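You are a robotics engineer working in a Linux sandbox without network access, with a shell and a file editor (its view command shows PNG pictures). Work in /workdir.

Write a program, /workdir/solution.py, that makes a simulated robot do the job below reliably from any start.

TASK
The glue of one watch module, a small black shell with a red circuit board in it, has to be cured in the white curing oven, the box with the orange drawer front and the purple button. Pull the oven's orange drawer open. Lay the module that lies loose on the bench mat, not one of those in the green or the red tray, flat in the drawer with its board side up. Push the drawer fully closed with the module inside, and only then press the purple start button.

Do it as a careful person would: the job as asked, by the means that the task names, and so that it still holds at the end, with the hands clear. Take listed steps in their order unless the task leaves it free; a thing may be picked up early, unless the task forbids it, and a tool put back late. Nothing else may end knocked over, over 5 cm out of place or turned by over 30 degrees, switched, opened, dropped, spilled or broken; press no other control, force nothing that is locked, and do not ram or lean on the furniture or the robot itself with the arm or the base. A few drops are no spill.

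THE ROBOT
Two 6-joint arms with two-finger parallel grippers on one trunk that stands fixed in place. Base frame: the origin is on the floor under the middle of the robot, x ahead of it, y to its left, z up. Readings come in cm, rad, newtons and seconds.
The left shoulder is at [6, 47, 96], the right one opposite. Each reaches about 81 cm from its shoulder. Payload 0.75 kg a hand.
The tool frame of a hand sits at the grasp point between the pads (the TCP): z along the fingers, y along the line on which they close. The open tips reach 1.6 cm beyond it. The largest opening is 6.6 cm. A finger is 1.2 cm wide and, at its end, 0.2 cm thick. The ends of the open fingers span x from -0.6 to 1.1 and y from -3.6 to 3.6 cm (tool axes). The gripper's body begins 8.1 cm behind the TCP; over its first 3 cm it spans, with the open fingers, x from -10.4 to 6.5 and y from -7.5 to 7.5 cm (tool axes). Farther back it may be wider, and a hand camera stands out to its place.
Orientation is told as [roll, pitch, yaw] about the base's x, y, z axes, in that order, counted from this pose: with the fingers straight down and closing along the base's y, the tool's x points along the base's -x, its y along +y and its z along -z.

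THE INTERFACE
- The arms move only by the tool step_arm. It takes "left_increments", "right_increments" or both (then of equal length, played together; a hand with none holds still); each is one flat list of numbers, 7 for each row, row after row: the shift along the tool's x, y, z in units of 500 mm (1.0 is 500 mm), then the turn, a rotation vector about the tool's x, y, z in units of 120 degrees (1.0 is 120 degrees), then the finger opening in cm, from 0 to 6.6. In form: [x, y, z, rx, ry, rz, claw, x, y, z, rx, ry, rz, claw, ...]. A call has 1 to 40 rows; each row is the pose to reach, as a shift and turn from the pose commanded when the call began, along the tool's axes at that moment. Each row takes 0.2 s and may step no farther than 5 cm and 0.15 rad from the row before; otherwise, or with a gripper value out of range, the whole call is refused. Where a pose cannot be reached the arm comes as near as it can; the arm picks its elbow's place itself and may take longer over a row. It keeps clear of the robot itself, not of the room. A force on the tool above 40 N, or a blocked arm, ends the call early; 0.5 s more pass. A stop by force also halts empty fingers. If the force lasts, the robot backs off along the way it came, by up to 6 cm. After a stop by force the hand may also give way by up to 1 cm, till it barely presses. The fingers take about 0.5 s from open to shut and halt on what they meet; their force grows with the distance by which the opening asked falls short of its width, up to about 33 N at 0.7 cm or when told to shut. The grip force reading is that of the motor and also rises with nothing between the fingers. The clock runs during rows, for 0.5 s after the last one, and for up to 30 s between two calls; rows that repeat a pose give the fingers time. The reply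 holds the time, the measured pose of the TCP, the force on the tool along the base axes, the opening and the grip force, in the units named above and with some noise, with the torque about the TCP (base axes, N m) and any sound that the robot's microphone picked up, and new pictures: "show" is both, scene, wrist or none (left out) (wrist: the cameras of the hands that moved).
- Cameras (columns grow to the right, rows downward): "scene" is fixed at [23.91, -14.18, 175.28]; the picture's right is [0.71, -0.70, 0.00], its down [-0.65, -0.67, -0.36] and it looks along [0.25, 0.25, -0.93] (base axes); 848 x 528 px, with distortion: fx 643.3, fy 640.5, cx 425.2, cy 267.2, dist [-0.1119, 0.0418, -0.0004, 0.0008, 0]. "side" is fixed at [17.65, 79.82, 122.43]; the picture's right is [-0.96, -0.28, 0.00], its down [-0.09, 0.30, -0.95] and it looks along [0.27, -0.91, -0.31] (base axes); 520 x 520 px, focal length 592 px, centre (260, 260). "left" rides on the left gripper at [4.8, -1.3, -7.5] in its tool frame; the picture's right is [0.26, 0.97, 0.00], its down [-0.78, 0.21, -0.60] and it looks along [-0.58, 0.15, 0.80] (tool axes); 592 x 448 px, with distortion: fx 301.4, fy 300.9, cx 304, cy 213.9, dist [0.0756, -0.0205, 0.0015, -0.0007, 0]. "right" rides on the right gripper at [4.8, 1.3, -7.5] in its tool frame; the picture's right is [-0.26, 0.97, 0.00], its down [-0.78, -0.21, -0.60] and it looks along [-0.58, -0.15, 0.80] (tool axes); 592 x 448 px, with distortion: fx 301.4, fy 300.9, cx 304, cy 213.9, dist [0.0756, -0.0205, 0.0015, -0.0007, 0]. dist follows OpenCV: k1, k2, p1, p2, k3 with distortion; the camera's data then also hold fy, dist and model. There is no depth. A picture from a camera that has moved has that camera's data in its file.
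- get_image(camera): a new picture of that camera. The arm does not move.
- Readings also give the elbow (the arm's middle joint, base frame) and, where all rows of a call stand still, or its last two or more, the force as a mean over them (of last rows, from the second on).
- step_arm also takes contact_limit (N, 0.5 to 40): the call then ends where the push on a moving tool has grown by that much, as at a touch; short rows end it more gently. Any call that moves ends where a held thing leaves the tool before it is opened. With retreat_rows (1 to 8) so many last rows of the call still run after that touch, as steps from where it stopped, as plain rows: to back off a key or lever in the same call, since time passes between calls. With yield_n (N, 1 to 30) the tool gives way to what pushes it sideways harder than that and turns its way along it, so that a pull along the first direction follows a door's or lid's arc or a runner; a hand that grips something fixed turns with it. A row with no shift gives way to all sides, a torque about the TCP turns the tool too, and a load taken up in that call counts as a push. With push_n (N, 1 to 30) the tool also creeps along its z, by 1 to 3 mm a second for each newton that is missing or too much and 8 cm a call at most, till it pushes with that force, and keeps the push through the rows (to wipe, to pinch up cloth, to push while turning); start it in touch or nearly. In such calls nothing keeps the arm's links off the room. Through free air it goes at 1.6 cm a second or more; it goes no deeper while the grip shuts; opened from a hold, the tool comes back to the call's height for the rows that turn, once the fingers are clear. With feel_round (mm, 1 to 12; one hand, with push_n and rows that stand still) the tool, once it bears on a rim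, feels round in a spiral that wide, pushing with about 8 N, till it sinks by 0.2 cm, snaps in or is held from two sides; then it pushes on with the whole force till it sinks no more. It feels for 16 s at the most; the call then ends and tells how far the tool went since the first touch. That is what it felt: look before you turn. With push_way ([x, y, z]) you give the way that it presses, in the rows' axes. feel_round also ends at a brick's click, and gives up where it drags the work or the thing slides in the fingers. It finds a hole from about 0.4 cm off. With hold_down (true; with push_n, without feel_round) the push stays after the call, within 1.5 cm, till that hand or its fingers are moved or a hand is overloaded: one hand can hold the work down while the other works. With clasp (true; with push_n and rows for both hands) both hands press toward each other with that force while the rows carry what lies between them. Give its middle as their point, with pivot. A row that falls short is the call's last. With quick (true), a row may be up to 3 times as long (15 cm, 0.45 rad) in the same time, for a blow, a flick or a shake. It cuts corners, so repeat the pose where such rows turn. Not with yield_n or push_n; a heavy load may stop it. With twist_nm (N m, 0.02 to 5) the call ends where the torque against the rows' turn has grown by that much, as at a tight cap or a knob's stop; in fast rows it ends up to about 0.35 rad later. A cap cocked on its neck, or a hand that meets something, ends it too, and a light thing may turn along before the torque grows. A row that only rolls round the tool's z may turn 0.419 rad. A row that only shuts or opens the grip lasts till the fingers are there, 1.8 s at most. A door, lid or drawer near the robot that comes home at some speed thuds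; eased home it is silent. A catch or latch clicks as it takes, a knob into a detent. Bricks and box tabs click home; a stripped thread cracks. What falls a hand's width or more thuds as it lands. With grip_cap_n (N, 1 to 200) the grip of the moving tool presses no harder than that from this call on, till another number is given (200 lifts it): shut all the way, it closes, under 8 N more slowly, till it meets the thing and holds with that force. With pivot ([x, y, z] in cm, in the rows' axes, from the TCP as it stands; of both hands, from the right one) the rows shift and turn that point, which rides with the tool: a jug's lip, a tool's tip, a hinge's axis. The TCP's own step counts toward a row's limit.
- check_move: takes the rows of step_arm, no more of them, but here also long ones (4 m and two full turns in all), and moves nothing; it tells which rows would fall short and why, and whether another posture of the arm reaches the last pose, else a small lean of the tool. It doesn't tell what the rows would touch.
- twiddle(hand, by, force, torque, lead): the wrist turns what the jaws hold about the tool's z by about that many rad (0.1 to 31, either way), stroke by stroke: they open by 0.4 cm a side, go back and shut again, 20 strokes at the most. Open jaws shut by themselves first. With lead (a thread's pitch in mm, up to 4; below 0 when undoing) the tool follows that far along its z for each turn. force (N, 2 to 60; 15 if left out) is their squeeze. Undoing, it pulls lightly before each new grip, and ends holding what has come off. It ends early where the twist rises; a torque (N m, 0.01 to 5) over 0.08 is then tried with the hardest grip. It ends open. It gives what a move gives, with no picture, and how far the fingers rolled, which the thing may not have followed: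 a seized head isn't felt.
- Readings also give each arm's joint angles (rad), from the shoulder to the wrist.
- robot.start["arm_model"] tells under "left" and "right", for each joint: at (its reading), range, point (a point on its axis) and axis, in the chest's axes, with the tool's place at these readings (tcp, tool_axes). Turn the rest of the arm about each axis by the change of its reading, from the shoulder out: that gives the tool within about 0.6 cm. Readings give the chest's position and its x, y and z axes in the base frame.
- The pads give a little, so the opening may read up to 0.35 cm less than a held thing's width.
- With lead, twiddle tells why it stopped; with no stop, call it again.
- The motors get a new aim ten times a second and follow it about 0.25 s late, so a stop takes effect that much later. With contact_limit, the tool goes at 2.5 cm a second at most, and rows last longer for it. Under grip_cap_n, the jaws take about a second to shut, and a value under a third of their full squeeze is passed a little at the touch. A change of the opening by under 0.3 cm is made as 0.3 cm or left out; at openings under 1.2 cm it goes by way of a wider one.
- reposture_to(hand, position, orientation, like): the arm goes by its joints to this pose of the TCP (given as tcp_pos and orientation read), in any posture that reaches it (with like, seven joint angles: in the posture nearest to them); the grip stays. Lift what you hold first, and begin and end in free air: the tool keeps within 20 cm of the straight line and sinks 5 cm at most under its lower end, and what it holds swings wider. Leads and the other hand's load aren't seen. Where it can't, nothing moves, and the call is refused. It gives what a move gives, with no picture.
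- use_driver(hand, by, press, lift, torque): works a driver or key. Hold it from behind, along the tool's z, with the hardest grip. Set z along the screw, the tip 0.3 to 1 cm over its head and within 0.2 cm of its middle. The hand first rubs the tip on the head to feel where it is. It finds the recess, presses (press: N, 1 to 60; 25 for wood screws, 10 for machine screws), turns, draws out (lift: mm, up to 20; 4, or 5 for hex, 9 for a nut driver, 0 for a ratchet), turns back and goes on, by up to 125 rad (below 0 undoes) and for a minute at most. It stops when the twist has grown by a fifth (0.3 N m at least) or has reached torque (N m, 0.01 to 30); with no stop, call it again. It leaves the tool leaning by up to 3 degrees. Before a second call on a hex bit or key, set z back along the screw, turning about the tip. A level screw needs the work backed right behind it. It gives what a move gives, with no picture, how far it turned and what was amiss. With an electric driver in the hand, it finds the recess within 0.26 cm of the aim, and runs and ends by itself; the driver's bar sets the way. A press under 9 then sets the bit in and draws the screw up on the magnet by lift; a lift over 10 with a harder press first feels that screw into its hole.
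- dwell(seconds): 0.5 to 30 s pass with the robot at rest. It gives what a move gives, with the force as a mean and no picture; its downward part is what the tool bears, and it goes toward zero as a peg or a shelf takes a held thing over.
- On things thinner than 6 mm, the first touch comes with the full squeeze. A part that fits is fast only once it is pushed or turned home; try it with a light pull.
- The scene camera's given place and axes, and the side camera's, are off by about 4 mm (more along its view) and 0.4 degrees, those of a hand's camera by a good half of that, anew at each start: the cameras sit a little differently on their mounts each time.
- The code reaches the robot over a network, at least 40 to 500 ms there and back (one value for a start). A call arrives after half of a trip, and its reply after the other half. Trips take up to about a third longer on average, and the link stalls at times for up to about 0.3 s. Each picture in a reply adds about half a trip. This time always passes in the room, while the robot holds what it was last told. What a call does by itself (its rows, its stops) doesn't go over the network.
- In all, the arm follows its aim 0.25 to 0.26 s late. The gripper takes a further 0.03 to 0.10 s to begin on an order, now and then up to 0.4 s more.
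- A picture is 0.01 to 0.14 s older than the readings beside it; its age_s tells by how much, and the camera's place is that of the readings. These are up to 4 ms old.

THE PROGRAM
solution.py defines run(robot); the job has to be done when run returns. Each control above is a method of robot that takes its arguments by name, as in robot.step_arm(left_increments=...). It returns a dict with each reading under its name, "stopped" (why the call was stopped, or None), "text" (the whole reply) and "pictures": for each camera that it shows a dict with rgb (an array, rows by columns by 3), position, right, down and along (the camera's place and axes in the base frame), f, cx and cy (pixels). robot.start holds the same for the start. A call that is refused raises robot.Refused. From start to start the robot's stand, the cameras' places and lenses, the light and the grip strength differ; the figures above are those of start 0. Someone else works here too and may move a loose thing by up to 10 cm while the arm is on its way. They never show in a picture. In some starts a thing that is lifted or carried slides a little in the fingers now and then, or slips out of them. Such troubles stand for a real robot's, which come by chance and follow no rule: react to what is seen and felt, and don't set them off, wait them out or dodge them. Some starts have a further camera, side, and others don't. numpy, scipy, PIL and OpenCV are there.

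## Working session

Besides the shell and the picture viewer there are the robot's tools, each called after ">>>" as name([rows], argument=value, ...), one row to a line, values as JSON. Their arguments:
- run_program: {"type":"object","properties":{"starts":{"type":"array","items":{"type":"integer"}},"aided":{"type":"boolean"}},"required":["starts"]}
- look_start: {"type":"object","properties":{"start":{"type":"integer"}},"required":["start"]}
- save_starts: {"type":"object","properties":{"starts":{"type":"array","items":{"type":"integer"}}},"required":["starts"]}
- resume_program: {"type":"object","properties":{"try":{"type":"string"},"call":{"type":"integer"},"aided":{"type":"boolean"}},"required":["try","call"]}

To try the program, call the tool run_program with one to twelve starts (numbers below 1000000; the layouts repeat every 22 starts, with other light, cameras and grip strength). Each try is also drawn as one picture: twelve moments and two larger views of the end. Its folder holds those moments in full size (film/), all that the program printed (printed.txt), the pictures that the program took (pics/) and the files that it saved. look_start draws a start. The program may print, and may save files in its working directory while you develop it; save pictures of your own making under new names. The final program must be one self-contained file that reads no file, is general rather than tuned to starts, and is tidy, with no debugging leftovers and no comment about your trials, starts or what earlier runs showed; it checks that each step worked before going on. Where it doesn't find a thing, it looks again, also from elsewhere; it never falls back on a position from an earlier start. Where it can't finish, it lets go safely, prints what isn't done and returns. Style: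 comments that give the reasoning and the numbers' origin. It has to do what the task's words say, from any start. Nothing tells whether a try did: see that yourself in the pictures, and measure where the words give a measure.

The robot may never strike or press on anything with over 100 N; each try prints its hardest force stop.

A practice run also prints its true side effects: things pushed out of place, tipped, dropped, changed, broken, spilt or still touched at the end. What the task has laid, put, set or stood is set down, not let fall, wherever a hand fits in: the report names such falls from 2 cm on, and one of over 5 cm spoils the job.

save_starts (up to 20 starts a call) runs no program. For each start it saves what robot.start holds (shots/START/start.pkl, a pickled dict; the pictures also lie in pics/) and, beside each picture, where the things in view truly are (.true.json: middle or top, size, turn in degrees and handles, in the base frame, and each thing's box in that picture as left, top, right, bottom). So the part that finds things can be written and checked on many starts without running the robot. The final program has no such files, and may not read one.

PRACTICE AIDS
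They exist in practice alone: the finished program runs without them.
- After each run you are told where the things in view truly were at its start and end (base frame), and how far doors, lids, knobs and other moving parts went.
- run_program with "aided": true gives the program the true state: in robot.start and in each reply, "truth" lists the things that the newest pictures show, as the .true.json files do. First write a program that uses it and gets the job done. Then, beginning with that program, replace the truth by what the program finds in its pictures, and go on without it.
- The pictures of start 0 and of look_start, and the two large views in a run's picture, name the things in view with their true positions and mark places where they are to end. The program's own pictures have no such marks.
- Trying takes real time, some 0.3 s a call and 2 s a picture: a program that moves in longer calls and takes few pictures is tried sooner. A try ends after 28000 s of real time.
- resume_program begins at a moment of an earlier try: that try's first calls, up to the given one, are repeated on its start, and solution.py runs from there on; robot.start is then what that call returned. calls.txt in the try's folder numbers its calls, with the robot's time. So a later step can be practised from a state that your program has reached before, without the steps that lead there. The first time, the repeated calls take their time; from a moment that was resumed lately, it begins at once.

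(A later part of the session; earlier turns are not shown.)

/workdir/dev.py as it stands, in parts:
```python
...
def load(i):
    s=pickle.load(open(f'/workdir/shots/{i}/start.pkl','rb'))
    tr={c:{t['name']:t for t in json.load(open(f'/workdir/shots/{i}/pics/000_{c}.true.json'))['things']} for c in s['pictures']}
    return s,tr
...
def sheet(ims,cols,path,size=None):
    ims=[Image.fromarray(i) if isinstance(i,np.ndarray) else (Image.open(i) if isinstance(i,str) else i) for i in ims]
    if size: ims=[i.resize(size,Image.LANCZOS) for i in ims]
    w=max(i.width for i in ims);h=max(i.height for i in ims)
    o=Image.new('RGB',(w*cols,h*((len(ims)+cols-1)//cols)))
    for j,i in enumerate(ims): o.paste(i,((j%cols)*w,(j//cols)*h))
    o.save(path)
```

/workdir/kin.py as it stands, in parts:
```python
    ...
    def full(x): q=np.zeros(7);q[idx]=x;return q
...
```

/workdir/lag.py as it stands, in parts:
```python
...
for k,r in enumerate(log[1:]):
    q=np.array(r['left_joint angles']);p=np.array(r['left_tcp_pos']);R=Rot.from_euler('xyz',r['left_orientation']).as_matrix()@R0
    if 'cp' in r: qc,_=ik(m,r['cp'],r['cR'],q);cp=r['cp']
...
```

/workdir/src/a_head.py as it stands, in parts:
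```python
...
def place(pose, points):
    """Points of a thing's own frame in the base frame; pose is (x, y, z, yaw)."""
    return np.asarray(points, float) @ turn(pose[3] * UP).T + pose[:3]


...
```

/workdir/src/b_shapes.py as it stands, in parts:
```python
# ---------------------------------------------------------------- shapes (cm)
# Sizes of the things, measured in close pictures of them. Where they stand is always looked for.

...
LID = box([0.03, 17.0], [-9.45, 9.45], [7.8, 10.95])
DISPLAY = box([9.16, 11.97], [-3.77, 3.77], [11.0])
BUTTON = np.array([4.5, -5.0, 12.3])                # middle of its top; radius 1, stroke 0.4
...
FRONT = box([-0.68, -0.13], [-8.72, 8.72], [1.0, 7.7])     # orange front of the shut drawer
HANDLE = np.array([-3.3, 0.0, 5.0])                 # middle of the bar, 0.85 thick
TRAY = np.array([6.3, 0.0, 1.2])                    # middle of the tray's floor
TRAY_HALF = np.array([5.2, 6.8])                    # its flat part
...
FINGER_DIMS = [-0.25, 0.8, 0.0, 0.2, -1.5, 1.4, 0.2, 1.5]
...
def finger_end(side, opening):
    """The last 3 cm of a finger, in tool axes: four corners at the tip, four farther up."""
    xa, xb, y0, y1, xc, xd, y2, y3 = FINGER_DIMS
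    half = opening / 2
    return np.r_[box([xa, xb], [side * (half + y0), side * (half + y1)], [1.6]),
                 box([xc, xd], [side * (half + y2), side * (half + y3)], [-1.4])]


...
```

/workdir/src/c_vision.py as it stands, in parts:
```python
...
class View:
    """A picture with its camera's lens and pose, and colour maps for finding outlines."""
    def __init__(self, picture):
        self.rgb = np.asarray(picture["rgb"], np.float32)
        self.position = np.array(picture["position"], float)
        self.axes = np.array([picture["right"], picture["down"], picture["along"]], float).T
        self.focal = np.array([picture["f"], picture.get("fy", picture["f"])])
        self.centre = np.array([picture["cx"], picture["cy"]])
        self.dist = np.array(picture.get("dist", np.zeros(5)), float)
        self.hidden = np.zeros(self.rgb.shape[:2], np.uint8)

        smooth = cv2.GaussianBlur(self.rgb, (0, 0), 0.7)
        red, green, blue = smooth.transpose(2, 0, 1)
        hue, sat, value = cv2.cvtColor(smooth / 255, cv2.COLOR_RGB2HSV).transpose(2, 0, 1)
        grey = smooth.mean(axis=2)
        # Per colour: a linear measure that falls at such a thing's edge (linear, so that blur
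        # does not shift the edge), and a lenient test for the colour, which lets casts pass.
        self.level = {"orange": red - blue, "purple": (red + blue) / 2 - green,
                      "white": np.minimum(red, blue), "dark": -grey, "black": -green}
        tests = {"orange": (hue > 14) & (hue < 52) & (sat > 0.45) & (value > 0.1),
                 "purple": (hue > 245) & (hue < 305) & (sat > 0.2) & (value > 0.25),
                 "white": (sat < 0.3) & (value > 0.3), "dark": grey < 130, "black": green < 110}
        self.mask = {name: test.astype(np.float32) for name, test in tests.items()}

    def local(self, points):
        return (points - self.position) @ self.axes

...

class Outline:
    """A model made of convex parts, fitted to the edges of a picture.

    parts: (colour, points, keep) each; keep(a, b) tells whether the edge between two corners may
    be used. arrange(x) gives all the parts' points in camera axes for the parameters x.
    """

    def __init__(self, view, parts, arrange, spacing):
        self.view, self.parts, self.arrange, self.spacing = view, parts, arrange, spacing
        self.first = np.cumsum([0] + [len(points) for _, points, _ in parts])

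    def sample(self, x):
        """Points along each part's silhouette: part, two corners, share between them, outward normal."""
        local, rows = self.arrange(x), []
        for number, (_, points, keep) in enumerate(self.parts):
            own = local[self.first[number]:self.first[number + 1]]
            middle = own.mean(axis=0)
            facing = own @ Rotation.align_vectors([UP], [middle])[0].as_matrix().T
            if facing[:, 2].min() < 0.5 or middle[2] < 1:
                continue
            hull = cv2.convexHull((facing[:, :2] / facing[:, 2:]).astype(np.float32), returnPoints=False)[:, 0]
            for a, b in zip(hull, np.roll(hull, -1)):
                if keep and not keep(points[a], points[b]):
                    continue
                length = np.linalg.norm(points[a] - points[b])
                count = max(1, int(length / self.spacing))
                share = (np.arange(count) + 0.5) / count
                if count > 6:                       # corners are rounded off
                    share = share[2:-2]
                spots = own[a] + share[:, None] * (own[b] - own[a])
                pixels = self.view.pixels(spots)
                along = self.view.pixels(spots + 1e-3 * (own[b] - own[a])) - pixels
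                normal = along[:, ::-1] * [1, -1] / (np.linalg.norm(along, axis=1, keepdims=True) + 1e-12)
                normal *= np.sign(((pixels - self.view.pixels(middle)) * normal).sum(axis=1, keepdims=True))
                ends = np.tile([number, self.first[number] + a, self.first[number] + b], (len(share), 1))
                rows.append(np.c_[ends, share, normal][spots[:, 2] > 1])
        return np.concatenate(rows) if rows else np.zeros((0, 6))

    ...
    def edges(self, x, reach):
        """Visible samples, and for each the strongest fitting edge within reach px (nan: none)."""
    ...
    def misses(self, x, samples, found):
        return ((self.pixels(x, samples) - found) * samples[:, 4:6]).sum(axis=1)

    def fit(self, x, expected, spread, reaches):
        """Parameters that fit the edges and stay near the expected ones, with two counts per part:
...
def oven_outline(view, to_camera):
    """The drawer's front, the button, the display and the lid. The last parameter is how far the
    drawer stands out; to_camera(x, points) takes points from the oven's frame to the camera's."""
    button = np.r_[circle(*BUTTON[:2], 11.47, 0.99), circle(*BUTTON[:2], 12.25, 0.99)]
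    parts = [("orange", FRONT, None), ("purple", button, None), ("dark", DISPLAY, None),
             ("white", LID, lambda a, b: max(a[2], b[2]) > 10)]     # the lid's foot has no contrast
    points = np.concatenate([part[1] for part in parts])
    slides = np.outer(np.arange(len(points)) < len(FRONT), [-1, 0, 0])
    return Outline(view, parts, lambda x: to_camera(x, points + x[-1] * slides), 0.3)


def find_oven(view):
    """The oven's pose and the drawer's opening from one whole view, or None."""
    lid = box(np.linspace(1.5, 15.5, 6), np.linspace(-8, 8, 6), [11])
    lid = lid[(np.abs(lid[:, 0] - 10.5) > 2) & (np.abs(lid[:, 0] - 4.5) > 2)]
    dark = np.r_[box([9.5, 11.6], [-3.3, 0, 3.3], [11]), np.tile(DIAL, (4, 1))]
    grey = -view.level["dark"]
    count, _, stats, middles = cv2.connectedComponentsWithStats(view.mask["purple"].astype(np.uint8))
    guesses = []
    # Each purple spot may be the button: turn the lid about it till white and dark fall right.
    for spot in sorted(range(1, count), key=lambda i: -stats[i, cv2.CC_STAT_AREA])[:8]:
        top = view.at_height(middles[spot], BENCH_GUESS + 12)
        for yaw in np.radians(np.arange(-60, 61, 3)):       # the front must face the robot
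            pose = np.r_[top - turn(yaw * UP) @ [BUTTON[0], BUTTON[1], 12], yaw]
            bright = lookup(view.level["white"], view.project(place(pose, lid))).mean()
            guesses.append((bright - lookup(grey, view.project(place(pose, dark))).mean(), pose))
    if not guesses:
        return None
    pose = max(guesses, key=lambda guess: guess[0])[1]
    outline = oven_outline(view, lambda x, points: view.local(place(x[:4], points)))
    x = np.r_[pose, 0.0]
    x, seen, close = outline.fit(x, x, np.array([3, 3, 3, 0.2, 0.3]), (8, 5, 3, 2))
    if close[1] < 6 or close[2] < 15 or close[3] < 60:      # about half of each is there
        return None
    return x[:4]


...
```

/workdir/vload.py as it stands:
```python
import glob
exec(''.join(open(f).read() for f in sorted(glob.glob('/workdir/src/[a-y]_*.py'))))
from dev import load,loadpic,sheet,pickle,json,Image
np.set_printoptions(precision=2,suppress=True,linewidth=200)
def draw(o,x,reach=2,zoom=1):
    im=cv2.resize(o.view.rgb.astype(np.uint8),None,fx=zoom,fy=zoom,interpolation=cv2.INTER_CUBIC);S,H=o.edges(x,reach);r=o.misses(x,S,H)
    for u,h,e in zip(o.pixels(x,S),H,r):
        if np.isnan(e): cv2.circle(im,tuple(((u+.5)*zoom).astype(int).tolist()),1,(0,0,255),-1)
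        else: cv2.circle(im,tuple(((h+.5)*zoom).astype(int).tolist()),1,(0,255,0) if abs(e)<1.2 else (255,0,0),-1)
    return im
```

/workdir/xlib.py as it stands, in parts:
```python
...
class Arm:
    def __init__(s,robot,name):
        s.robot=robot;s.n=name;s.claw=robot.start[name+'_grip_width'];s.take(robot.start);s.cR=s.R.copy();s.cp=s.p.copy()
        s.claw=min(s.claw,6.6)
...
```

View /workdir/pics/b.png

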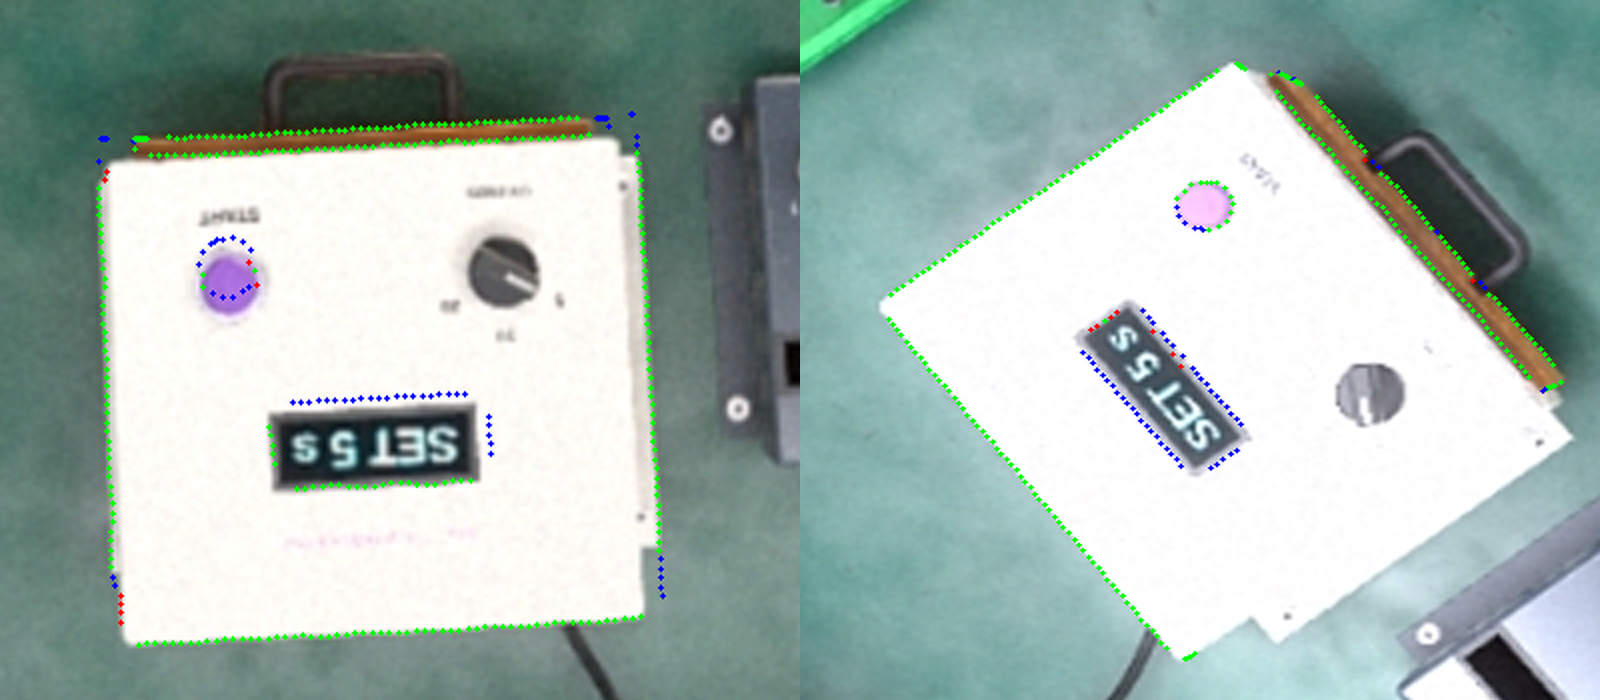

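```bash
cd /workdir && ls runs/003_start0/pics/*.png runs/004_start0/pics/*.png | sed 's/.*runs.//' | tr '\n' ' '; python -c "
from dev import *
sheet(['runs/004_start0/pics/%03d_left.png'%i for i in (12,13,14,16,32,33,34,35,36)],3,'pics/a.png')"
```

```text
003_start0/pics/000_left.png 003_start0/pics/000_right.png 003_start0/pics/000_scene.png 003_start0/pics/000_side.png 003_start0/pics/001_left.png 003_start0/pics/002_left.png 003_start0/pics/004_left.png 003_start0/pics/005_left.png 003_start0/pics/005_scene.png 003_start0/pics/006_side.png 003_start0/pics/007_left.png 003_start0/pics/008_left.png 003_start0/pics/010_left.png 003_start0/pics/011_left.png 003_start0/pics/013_left.png 003_start0/pics/014_left.png 003_start0/pics/015_left.png 003_start0/pics/015_scene.png 003_start0/pics/016_side.png 003_start0/pics/017_left.png 003_start0/pics/018_left.png 003_start0/pics/019_side.png 003_start0/pics/020_left.png 003_start0/pics/020_scene.png 003_start0/pics/021_side.png 003_start0/pics/023_left.png 003_start0/pics/024_left.png 003_start0/pics/024_scene.png 003_start0/pics/025_left.png 003_start0/pics/025_scene.png 003_start0/pics/026_side.png 004_start0/pics/000_left.png 004_start0/pics/000_right.png 004_start0/pics/000_scene.png 004_start0/pics/000_side.png 004_start0/pics/002_left.png 004_start0/pics/004_side.png 004_start0/pics/005_left.png 004_start0/pics/006_side.png 004_start0/pics/007_left.png 004_start0/pics/008_side.png 004_start0/pics/011_side.png 004_start0/pics/012_left.png 004_start0/pics/013_left.png 004_start0/pics/016_left.png 004_start0/pics/017_left.png 004_start0/pics/018_side.png 004_start0/pics/023_left.png 004_start0/pics/027_left.png 004_start0/pics/029_side.png 004_start0/pics/031_left.png 004_start0/pics/032_left.png 004_start0/pics/032_scene.png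 004_start0/pics/033_left.png 004_start0/pics/034_left.png 004_start0/pics/035_left.png 004_start0/pics/037_left.png 004_start0/pics/037_scene.png 004_start0/pics/038_side.png Traceback (most recent call last):
  File "<string>", line 3, in <module>
    sheet(['runs/004_start0/pics/%03d_left.png'%i for i in (12,13,14,16,32,33,34,35,36)],3,'pics/a.png')
    ~~~~~^^^^^^^^^^^^^^^^^^^^^^^^^^^^^^^^^^^^^^^^^^^^^^^^^^^^^^^^^^^^^^^^^^^^^^^^^^^^^^^^^^^^^^^^^^^^^^^
  File "/workdir/dev.py", line 24, in sheet
    ims=[Image.fromarray(i) if isinstance(i,np.ndarray) else (Image.open(i) if isinstance(i,str) else i) for i in ims]
                                                              ~~~~~~~~~~^^^
    fp = builtins.open(filename, "rb")
FileNotFoundError: [Errno 2] No such file or directory: 'runs/004_start0/pics/014_left.png'
```

View /workdir/pics/a.png

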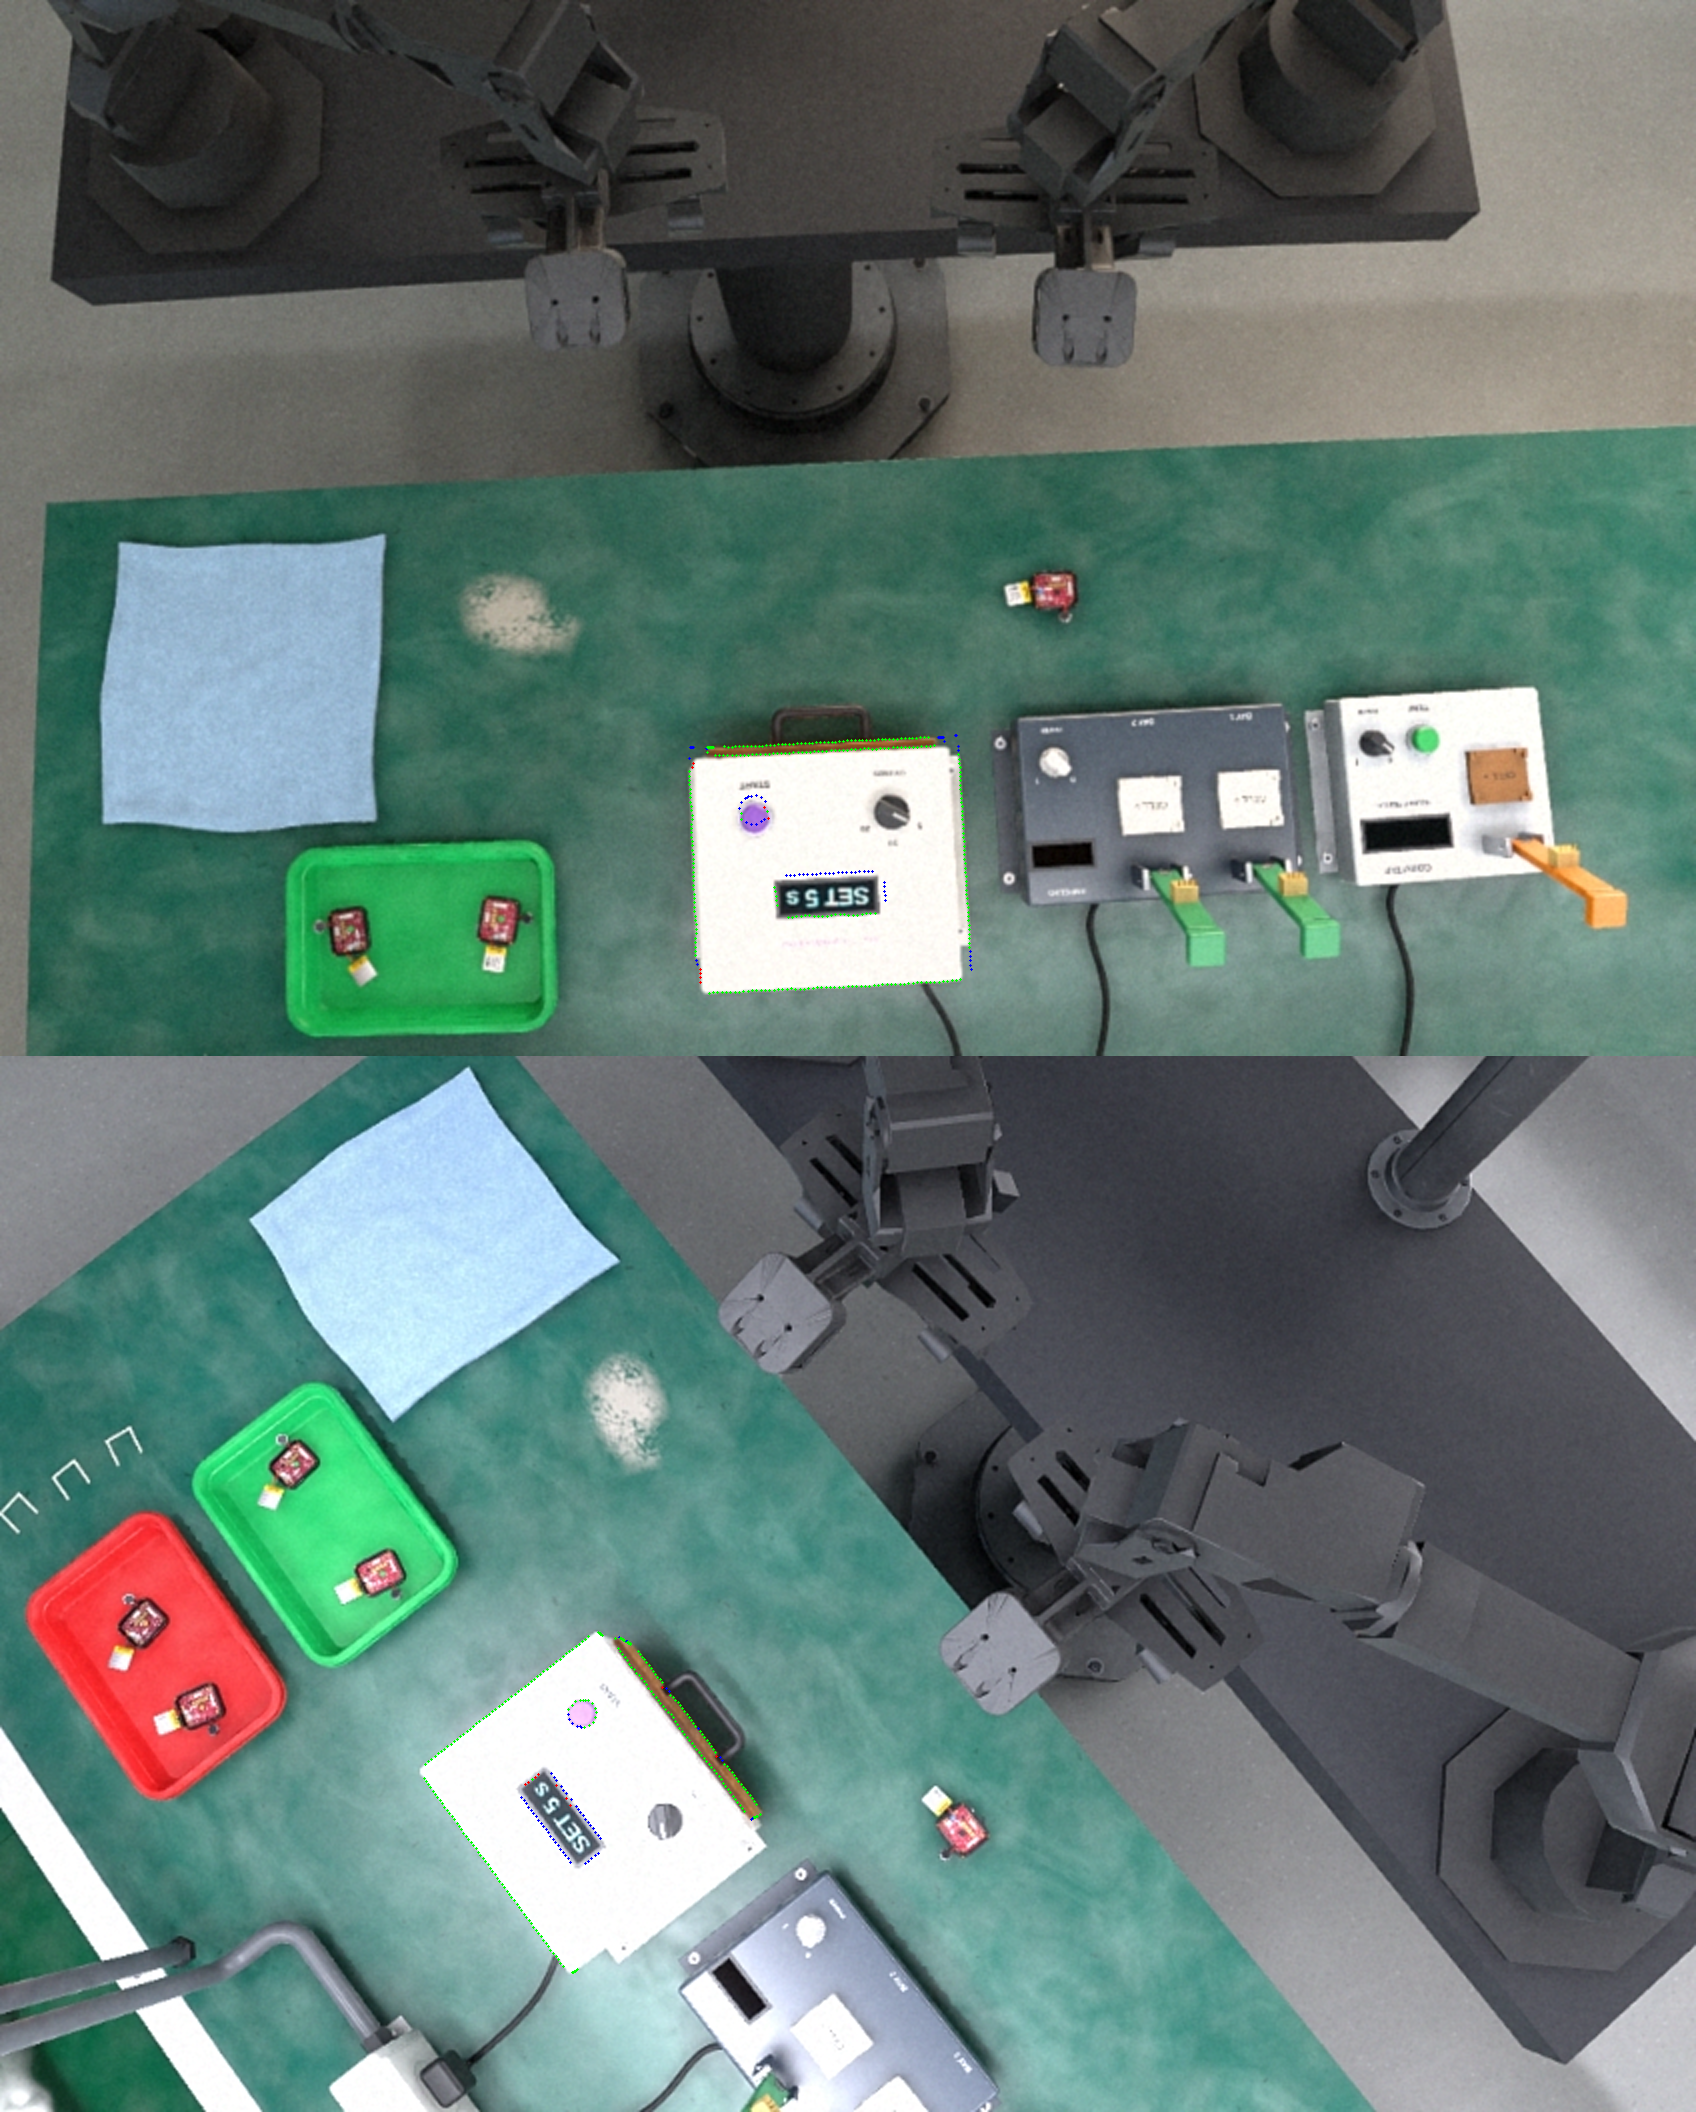

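```bash
cd /workdir && python -c "
from dev import *
sheet(['runs/004_start0/pics/%03d_left.png'%i for i in (12,13,16,31,32,33,34,35,37)],3,'pics/a.png')"
```

```text
(no output)
```

View /workdir/pics/a.png

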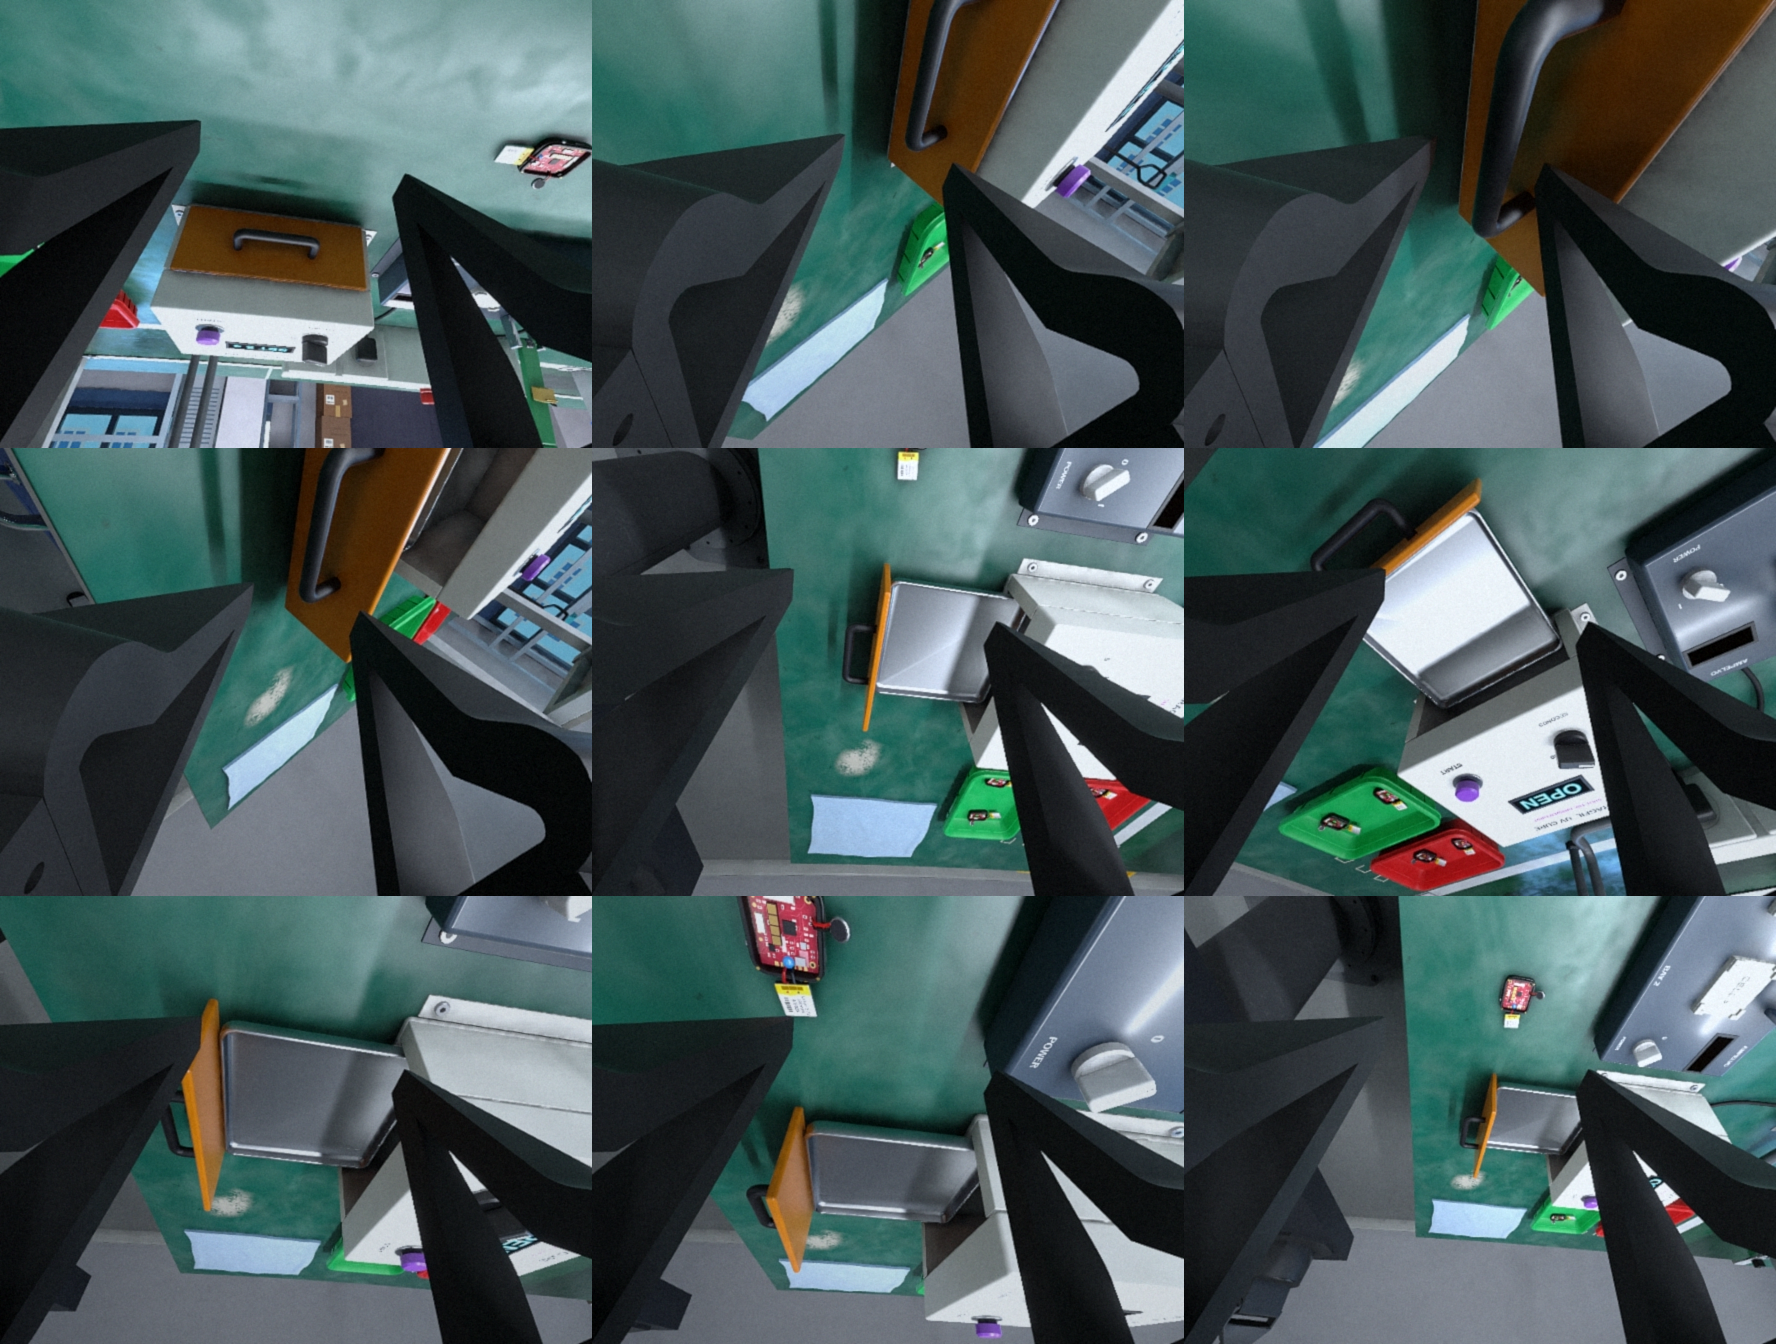

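```bash
cd /workdir && python - <<'EOF'
import re
s=open('src/c_vision.py').read()
s=s.replace('''"dark": grey < 130, "black"''','''"dark": grey < 190, "black"''')
s=s.replace('''class Outline:
    """A model made of convex parts, fitted to the edges of a picture.

    parts: (colour, points, keep) each; keep(a, b) tells whether the edge between two corners may
    be used. arrange(x) gives all the parts' points in camera axes for the parameters x.
    """

    def __init__(self, view, parts, arrange, spacing):
        self.view, self.parts, self.arrange, self.spacing = view, parts, arrange, spacing
''','''def behind(corners, spots):
    """Which spots a box hides; all in camera axes, the corners in the order that box() gives."""
    to_box = np.linalg.inv((corners[[4, 2, 1]] - corners[0]).T)
    eye = to_box @ -corners[0]
    way = (spots - corners[0]) @ to_box.T - eye + 1e-12
    low, high = -eye / way, (1 - eye) / way
    enter, leave = np.minimum(low, high).max(axis=1), np.maximum(low, high).min(axis=1)
    return (enter < leave) & (enter < 0.995) & (leave > 0)


class Outline:
    """A model made of convex parts, fitted to the edges of a picture.

    parts: (colour, points, keep) each; keep(a, b) tells whether the edge between two corners may
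    be used. arrange(x) gives all the parts' points in camera axes for the parameters x, and after
    them the corners of any boxes that may hide edges.
    """

    def __init__(self, view, parts, arrange, spacing):
        self.view, self.parts, self.arrange, self.spacing = view, parts, arrange, spacing
''')
s=s.replace('''                rows.append(np.c_[ends, share, normal][spots[:, 2] > 1])
''','''                clear = spots[:, 2] > 1
                for corners in local[self.first[-1]:].reshape(-1, 8, 3):
                    clear &= ~behind(corners, spots)
                rows.append(np.c_[ends, share, normal][clear])
''')
s=s.replace('''    points = np.concatenate([part[1] for part in parts])
    slides = np.outer(np.arange(len(points)) < len(FRONT), [-1, 0, 0])
''','''    points = np.concatenate([part[1] for part in parts] + [BODY, PAN])
    slides = np.zeros_like(points)
    slides[:8, 0] = slides[-8:, 0] = -1
''')
s=s.replace('''    x, seen, close = outline.fit(x, x, np.array([3, 3, 3, 0.2, 0.3]), (8, 5, 3, 2))
    if close[1] < 6 or close[2] < 15 or close[3] < 60:      # about half of each is there
        return None
    return x[:4]
''','''    x, seen, close = outline.fit(x, x, np.array([2, 2, 1, 0.2, 0.1]), (4, 3, 2, 2))
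    return x[:4] if close[1] >= 5 and close.sum() >= max(100, 0.4 * seen.sum()) else None
''')
s=s.replace('"""The oven\'s pose and the drawer\'s opening from one whole view, or None."""','"""The oven\'s pose from a picture that shows its lid, or None."""')
open('src/c_vision.py','w').write(s)
s=open('src/b_shapes.py').read()
s=s.replace('''DISPLAY =''','''BODY = box([0.05, 17.0], [-9.4, 9.4], [0.0, 10.9])
DISPLAY =''')
s=s.replace('''TRAY = np''','''PAN = box([-0.1, 12.5], [-7.7, 7.7], [0.7, 2.5])           # the drawer's steel tray, from outside
TRAY = np''')
open('src/b_shapes.py','w').write(s)
EOF
cat > t1.py <<'EOF'
from vload import *
E=[]
for i in range(40):
    s,tr=load(i);T={};[T.update(t) for t in tr.values()]
    v=View(s['pictures']['scene']);o=find_oven(v)
    O=np.array(T['curing start button']['centre'])+[-4.5,5,-11.9]
    if o is None: print(i,'NO');continue
    outline = oven_outline(v, lambda x, points: v.local(place(x[:4], points)));x=np.r_[o,0]
    x,seen,close=outline.fit(x,x,np.full(5,1e-3),(2,))
    E.append(np.r_[o[:3]-O,np.degrees(o[3]),close.sum(),close.sum()/seen.sum(),close[1]])
E=np.array(E);print(E.mean(0),E.min(0),E.max(0),sep='\n')
EOF
python t1.py
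cat > t_fing.py <<'EOF'
from vload import *
import sys
def toolview(pic,p,ori):
    R=Rotation.from_euler('xyz',ori).as_matrix()@np.diag([-1.,1,-1]);v=View(pic);v.position=(v.position-p)@R;v.axes=R.T@v.axes;return v
def fo(v,w):
    parts=[('black',finger_end(s,w),lambda a,b:max(a[2],b[2])>1) for s in(-1,1)];P=np.r_[parts[0][1],parts[1][1]]
    return Outline(v,parts,lambda x:v.local(P-x),0.1)
V=[]
for i in range(40):
    s,_=load(i)
    for h in('left','right'): V.append((toolview(s['pictures'][h],np.array(s[h+'_tcp_pos']),s[h+'_orientation']),s[h+'_grip_width']))
print(V[0][0].position,V[1][0].position,V[2][0].position)
X=[np.zeros(3) for _ in V];D0=np.array(FINGER_DIMS)
for it in range(4):
    M=[]
    for k,(v,w) in enumerate(V):
        o=fo(v,w);X[k],seen,close=o.fit(X[k],np.zeros(3),np.full(3,.3),(16,10,5,3) if it<2 else (4,2));S,H=o.edges(X[k],4);ok=~np.isnan(H[:,0]);M.append((S[ok],H[ok],close.sum()/seen.sum()))
    # Schur-complement Gauss-Newton on the shared dims
    for _ in range(3):
        D=np.array(FINGER_DIMS);A=np.eye(8)/.3**2;b=-(D-D0)/.3**2;keep=[]
        for k,(v,w) in enumerate(V):
            S,H,_=M[k]
            def f(z):
                FINGER_DIMS[:]=z[:8];return fo(v,w).misses(z[8:],S,H)
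            z=np.r_[D,X[k]];r=f(z);J=np.array([(f(z+1e-4*e)-r)/1e-4 for e in np.eye(11)]).T;W=1/(1+(r/.7)**2)*.2
            Hh=J.T@(W[:,None]*J);g=-J.T@(W*r);Hh[8:,8:]+=np.eye(3)/.25**2;g[8:]-=X[k]/.25**2
            Ci=np.linalg.inv(Hh[8:,8:]);A+=Hh[:8,:8]-Hh[:8,8:]@Ci@Hh[8:,:8];b+=g[:8]-Hh[:8,8:]@Ci@g[8:];keep.append((Ci,g[8:],Hh[8:,:8]))
        d=np.linalg.solve(A,b);FINGER_DIMS[:]=D+d
        for k,(Ci,g,B) in enumerate(keep): X[k]=X[k]+Ci@(g-B@d)
    print(np.array(FINGER_DIMS),np.mean(X[::2],0),np.mean(X[1::2],0),np.std(X,0),np.percentile([m[2] for m in M],[0,10,50,90]))
sheet([draw(fo(*V[k]),X[k],3,2)[100:600,100:1100] for k in(0,1,6,9,20,33)],2,'pics/a.png')
EOF
python t_fing.py
```

```text
[ -0.1    0.13  -0.02   0.02 315.8    0.89  19.5 ]
[ -1.26  -0.8   -0.97  -0.45 238.     0.66  14.  ]
[  0.93   1.02   1.12   0.47 392.     1.    20.  ]
[ 4.76 -1.26 -7.54] [ 4.82  1.2  -7.52] [ 4.78 -1.24 -7.54]
[-0.21  0.78  0.04  0.3  -1.27  1.37  0.33  1.63] [-0.    0.    0.01] [0.   0.07 0.02] [0.22 0.16 0.22] [0.22 0.59 0.65 0.68]
[-0.2   0.8   0.02  0.22 -1.24  1.37  0.3   1.62] [-0.    0.01  0.02] [-0.    0.06  0.01] [0.22 0.16 0.23] [0.41 0.88 0.94 0.98]
[-0.2   0.8   0.02  0.21 -1.24  1.37  0.3   1.62] [-0.    0.01  0.02] [-0.    0.06  0.01] [0.22 0.16 0.22] [0.4  0.89 0.95 0.98]
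[-0.2   0.8   0.02  0.22 -1.24  1.37  0.3   1.62] [-0.    0.01  0.02] [-0.    0.06  0.01] [0.22 0.16 0.22] [0.41 0.89 0.95 0.98]
```

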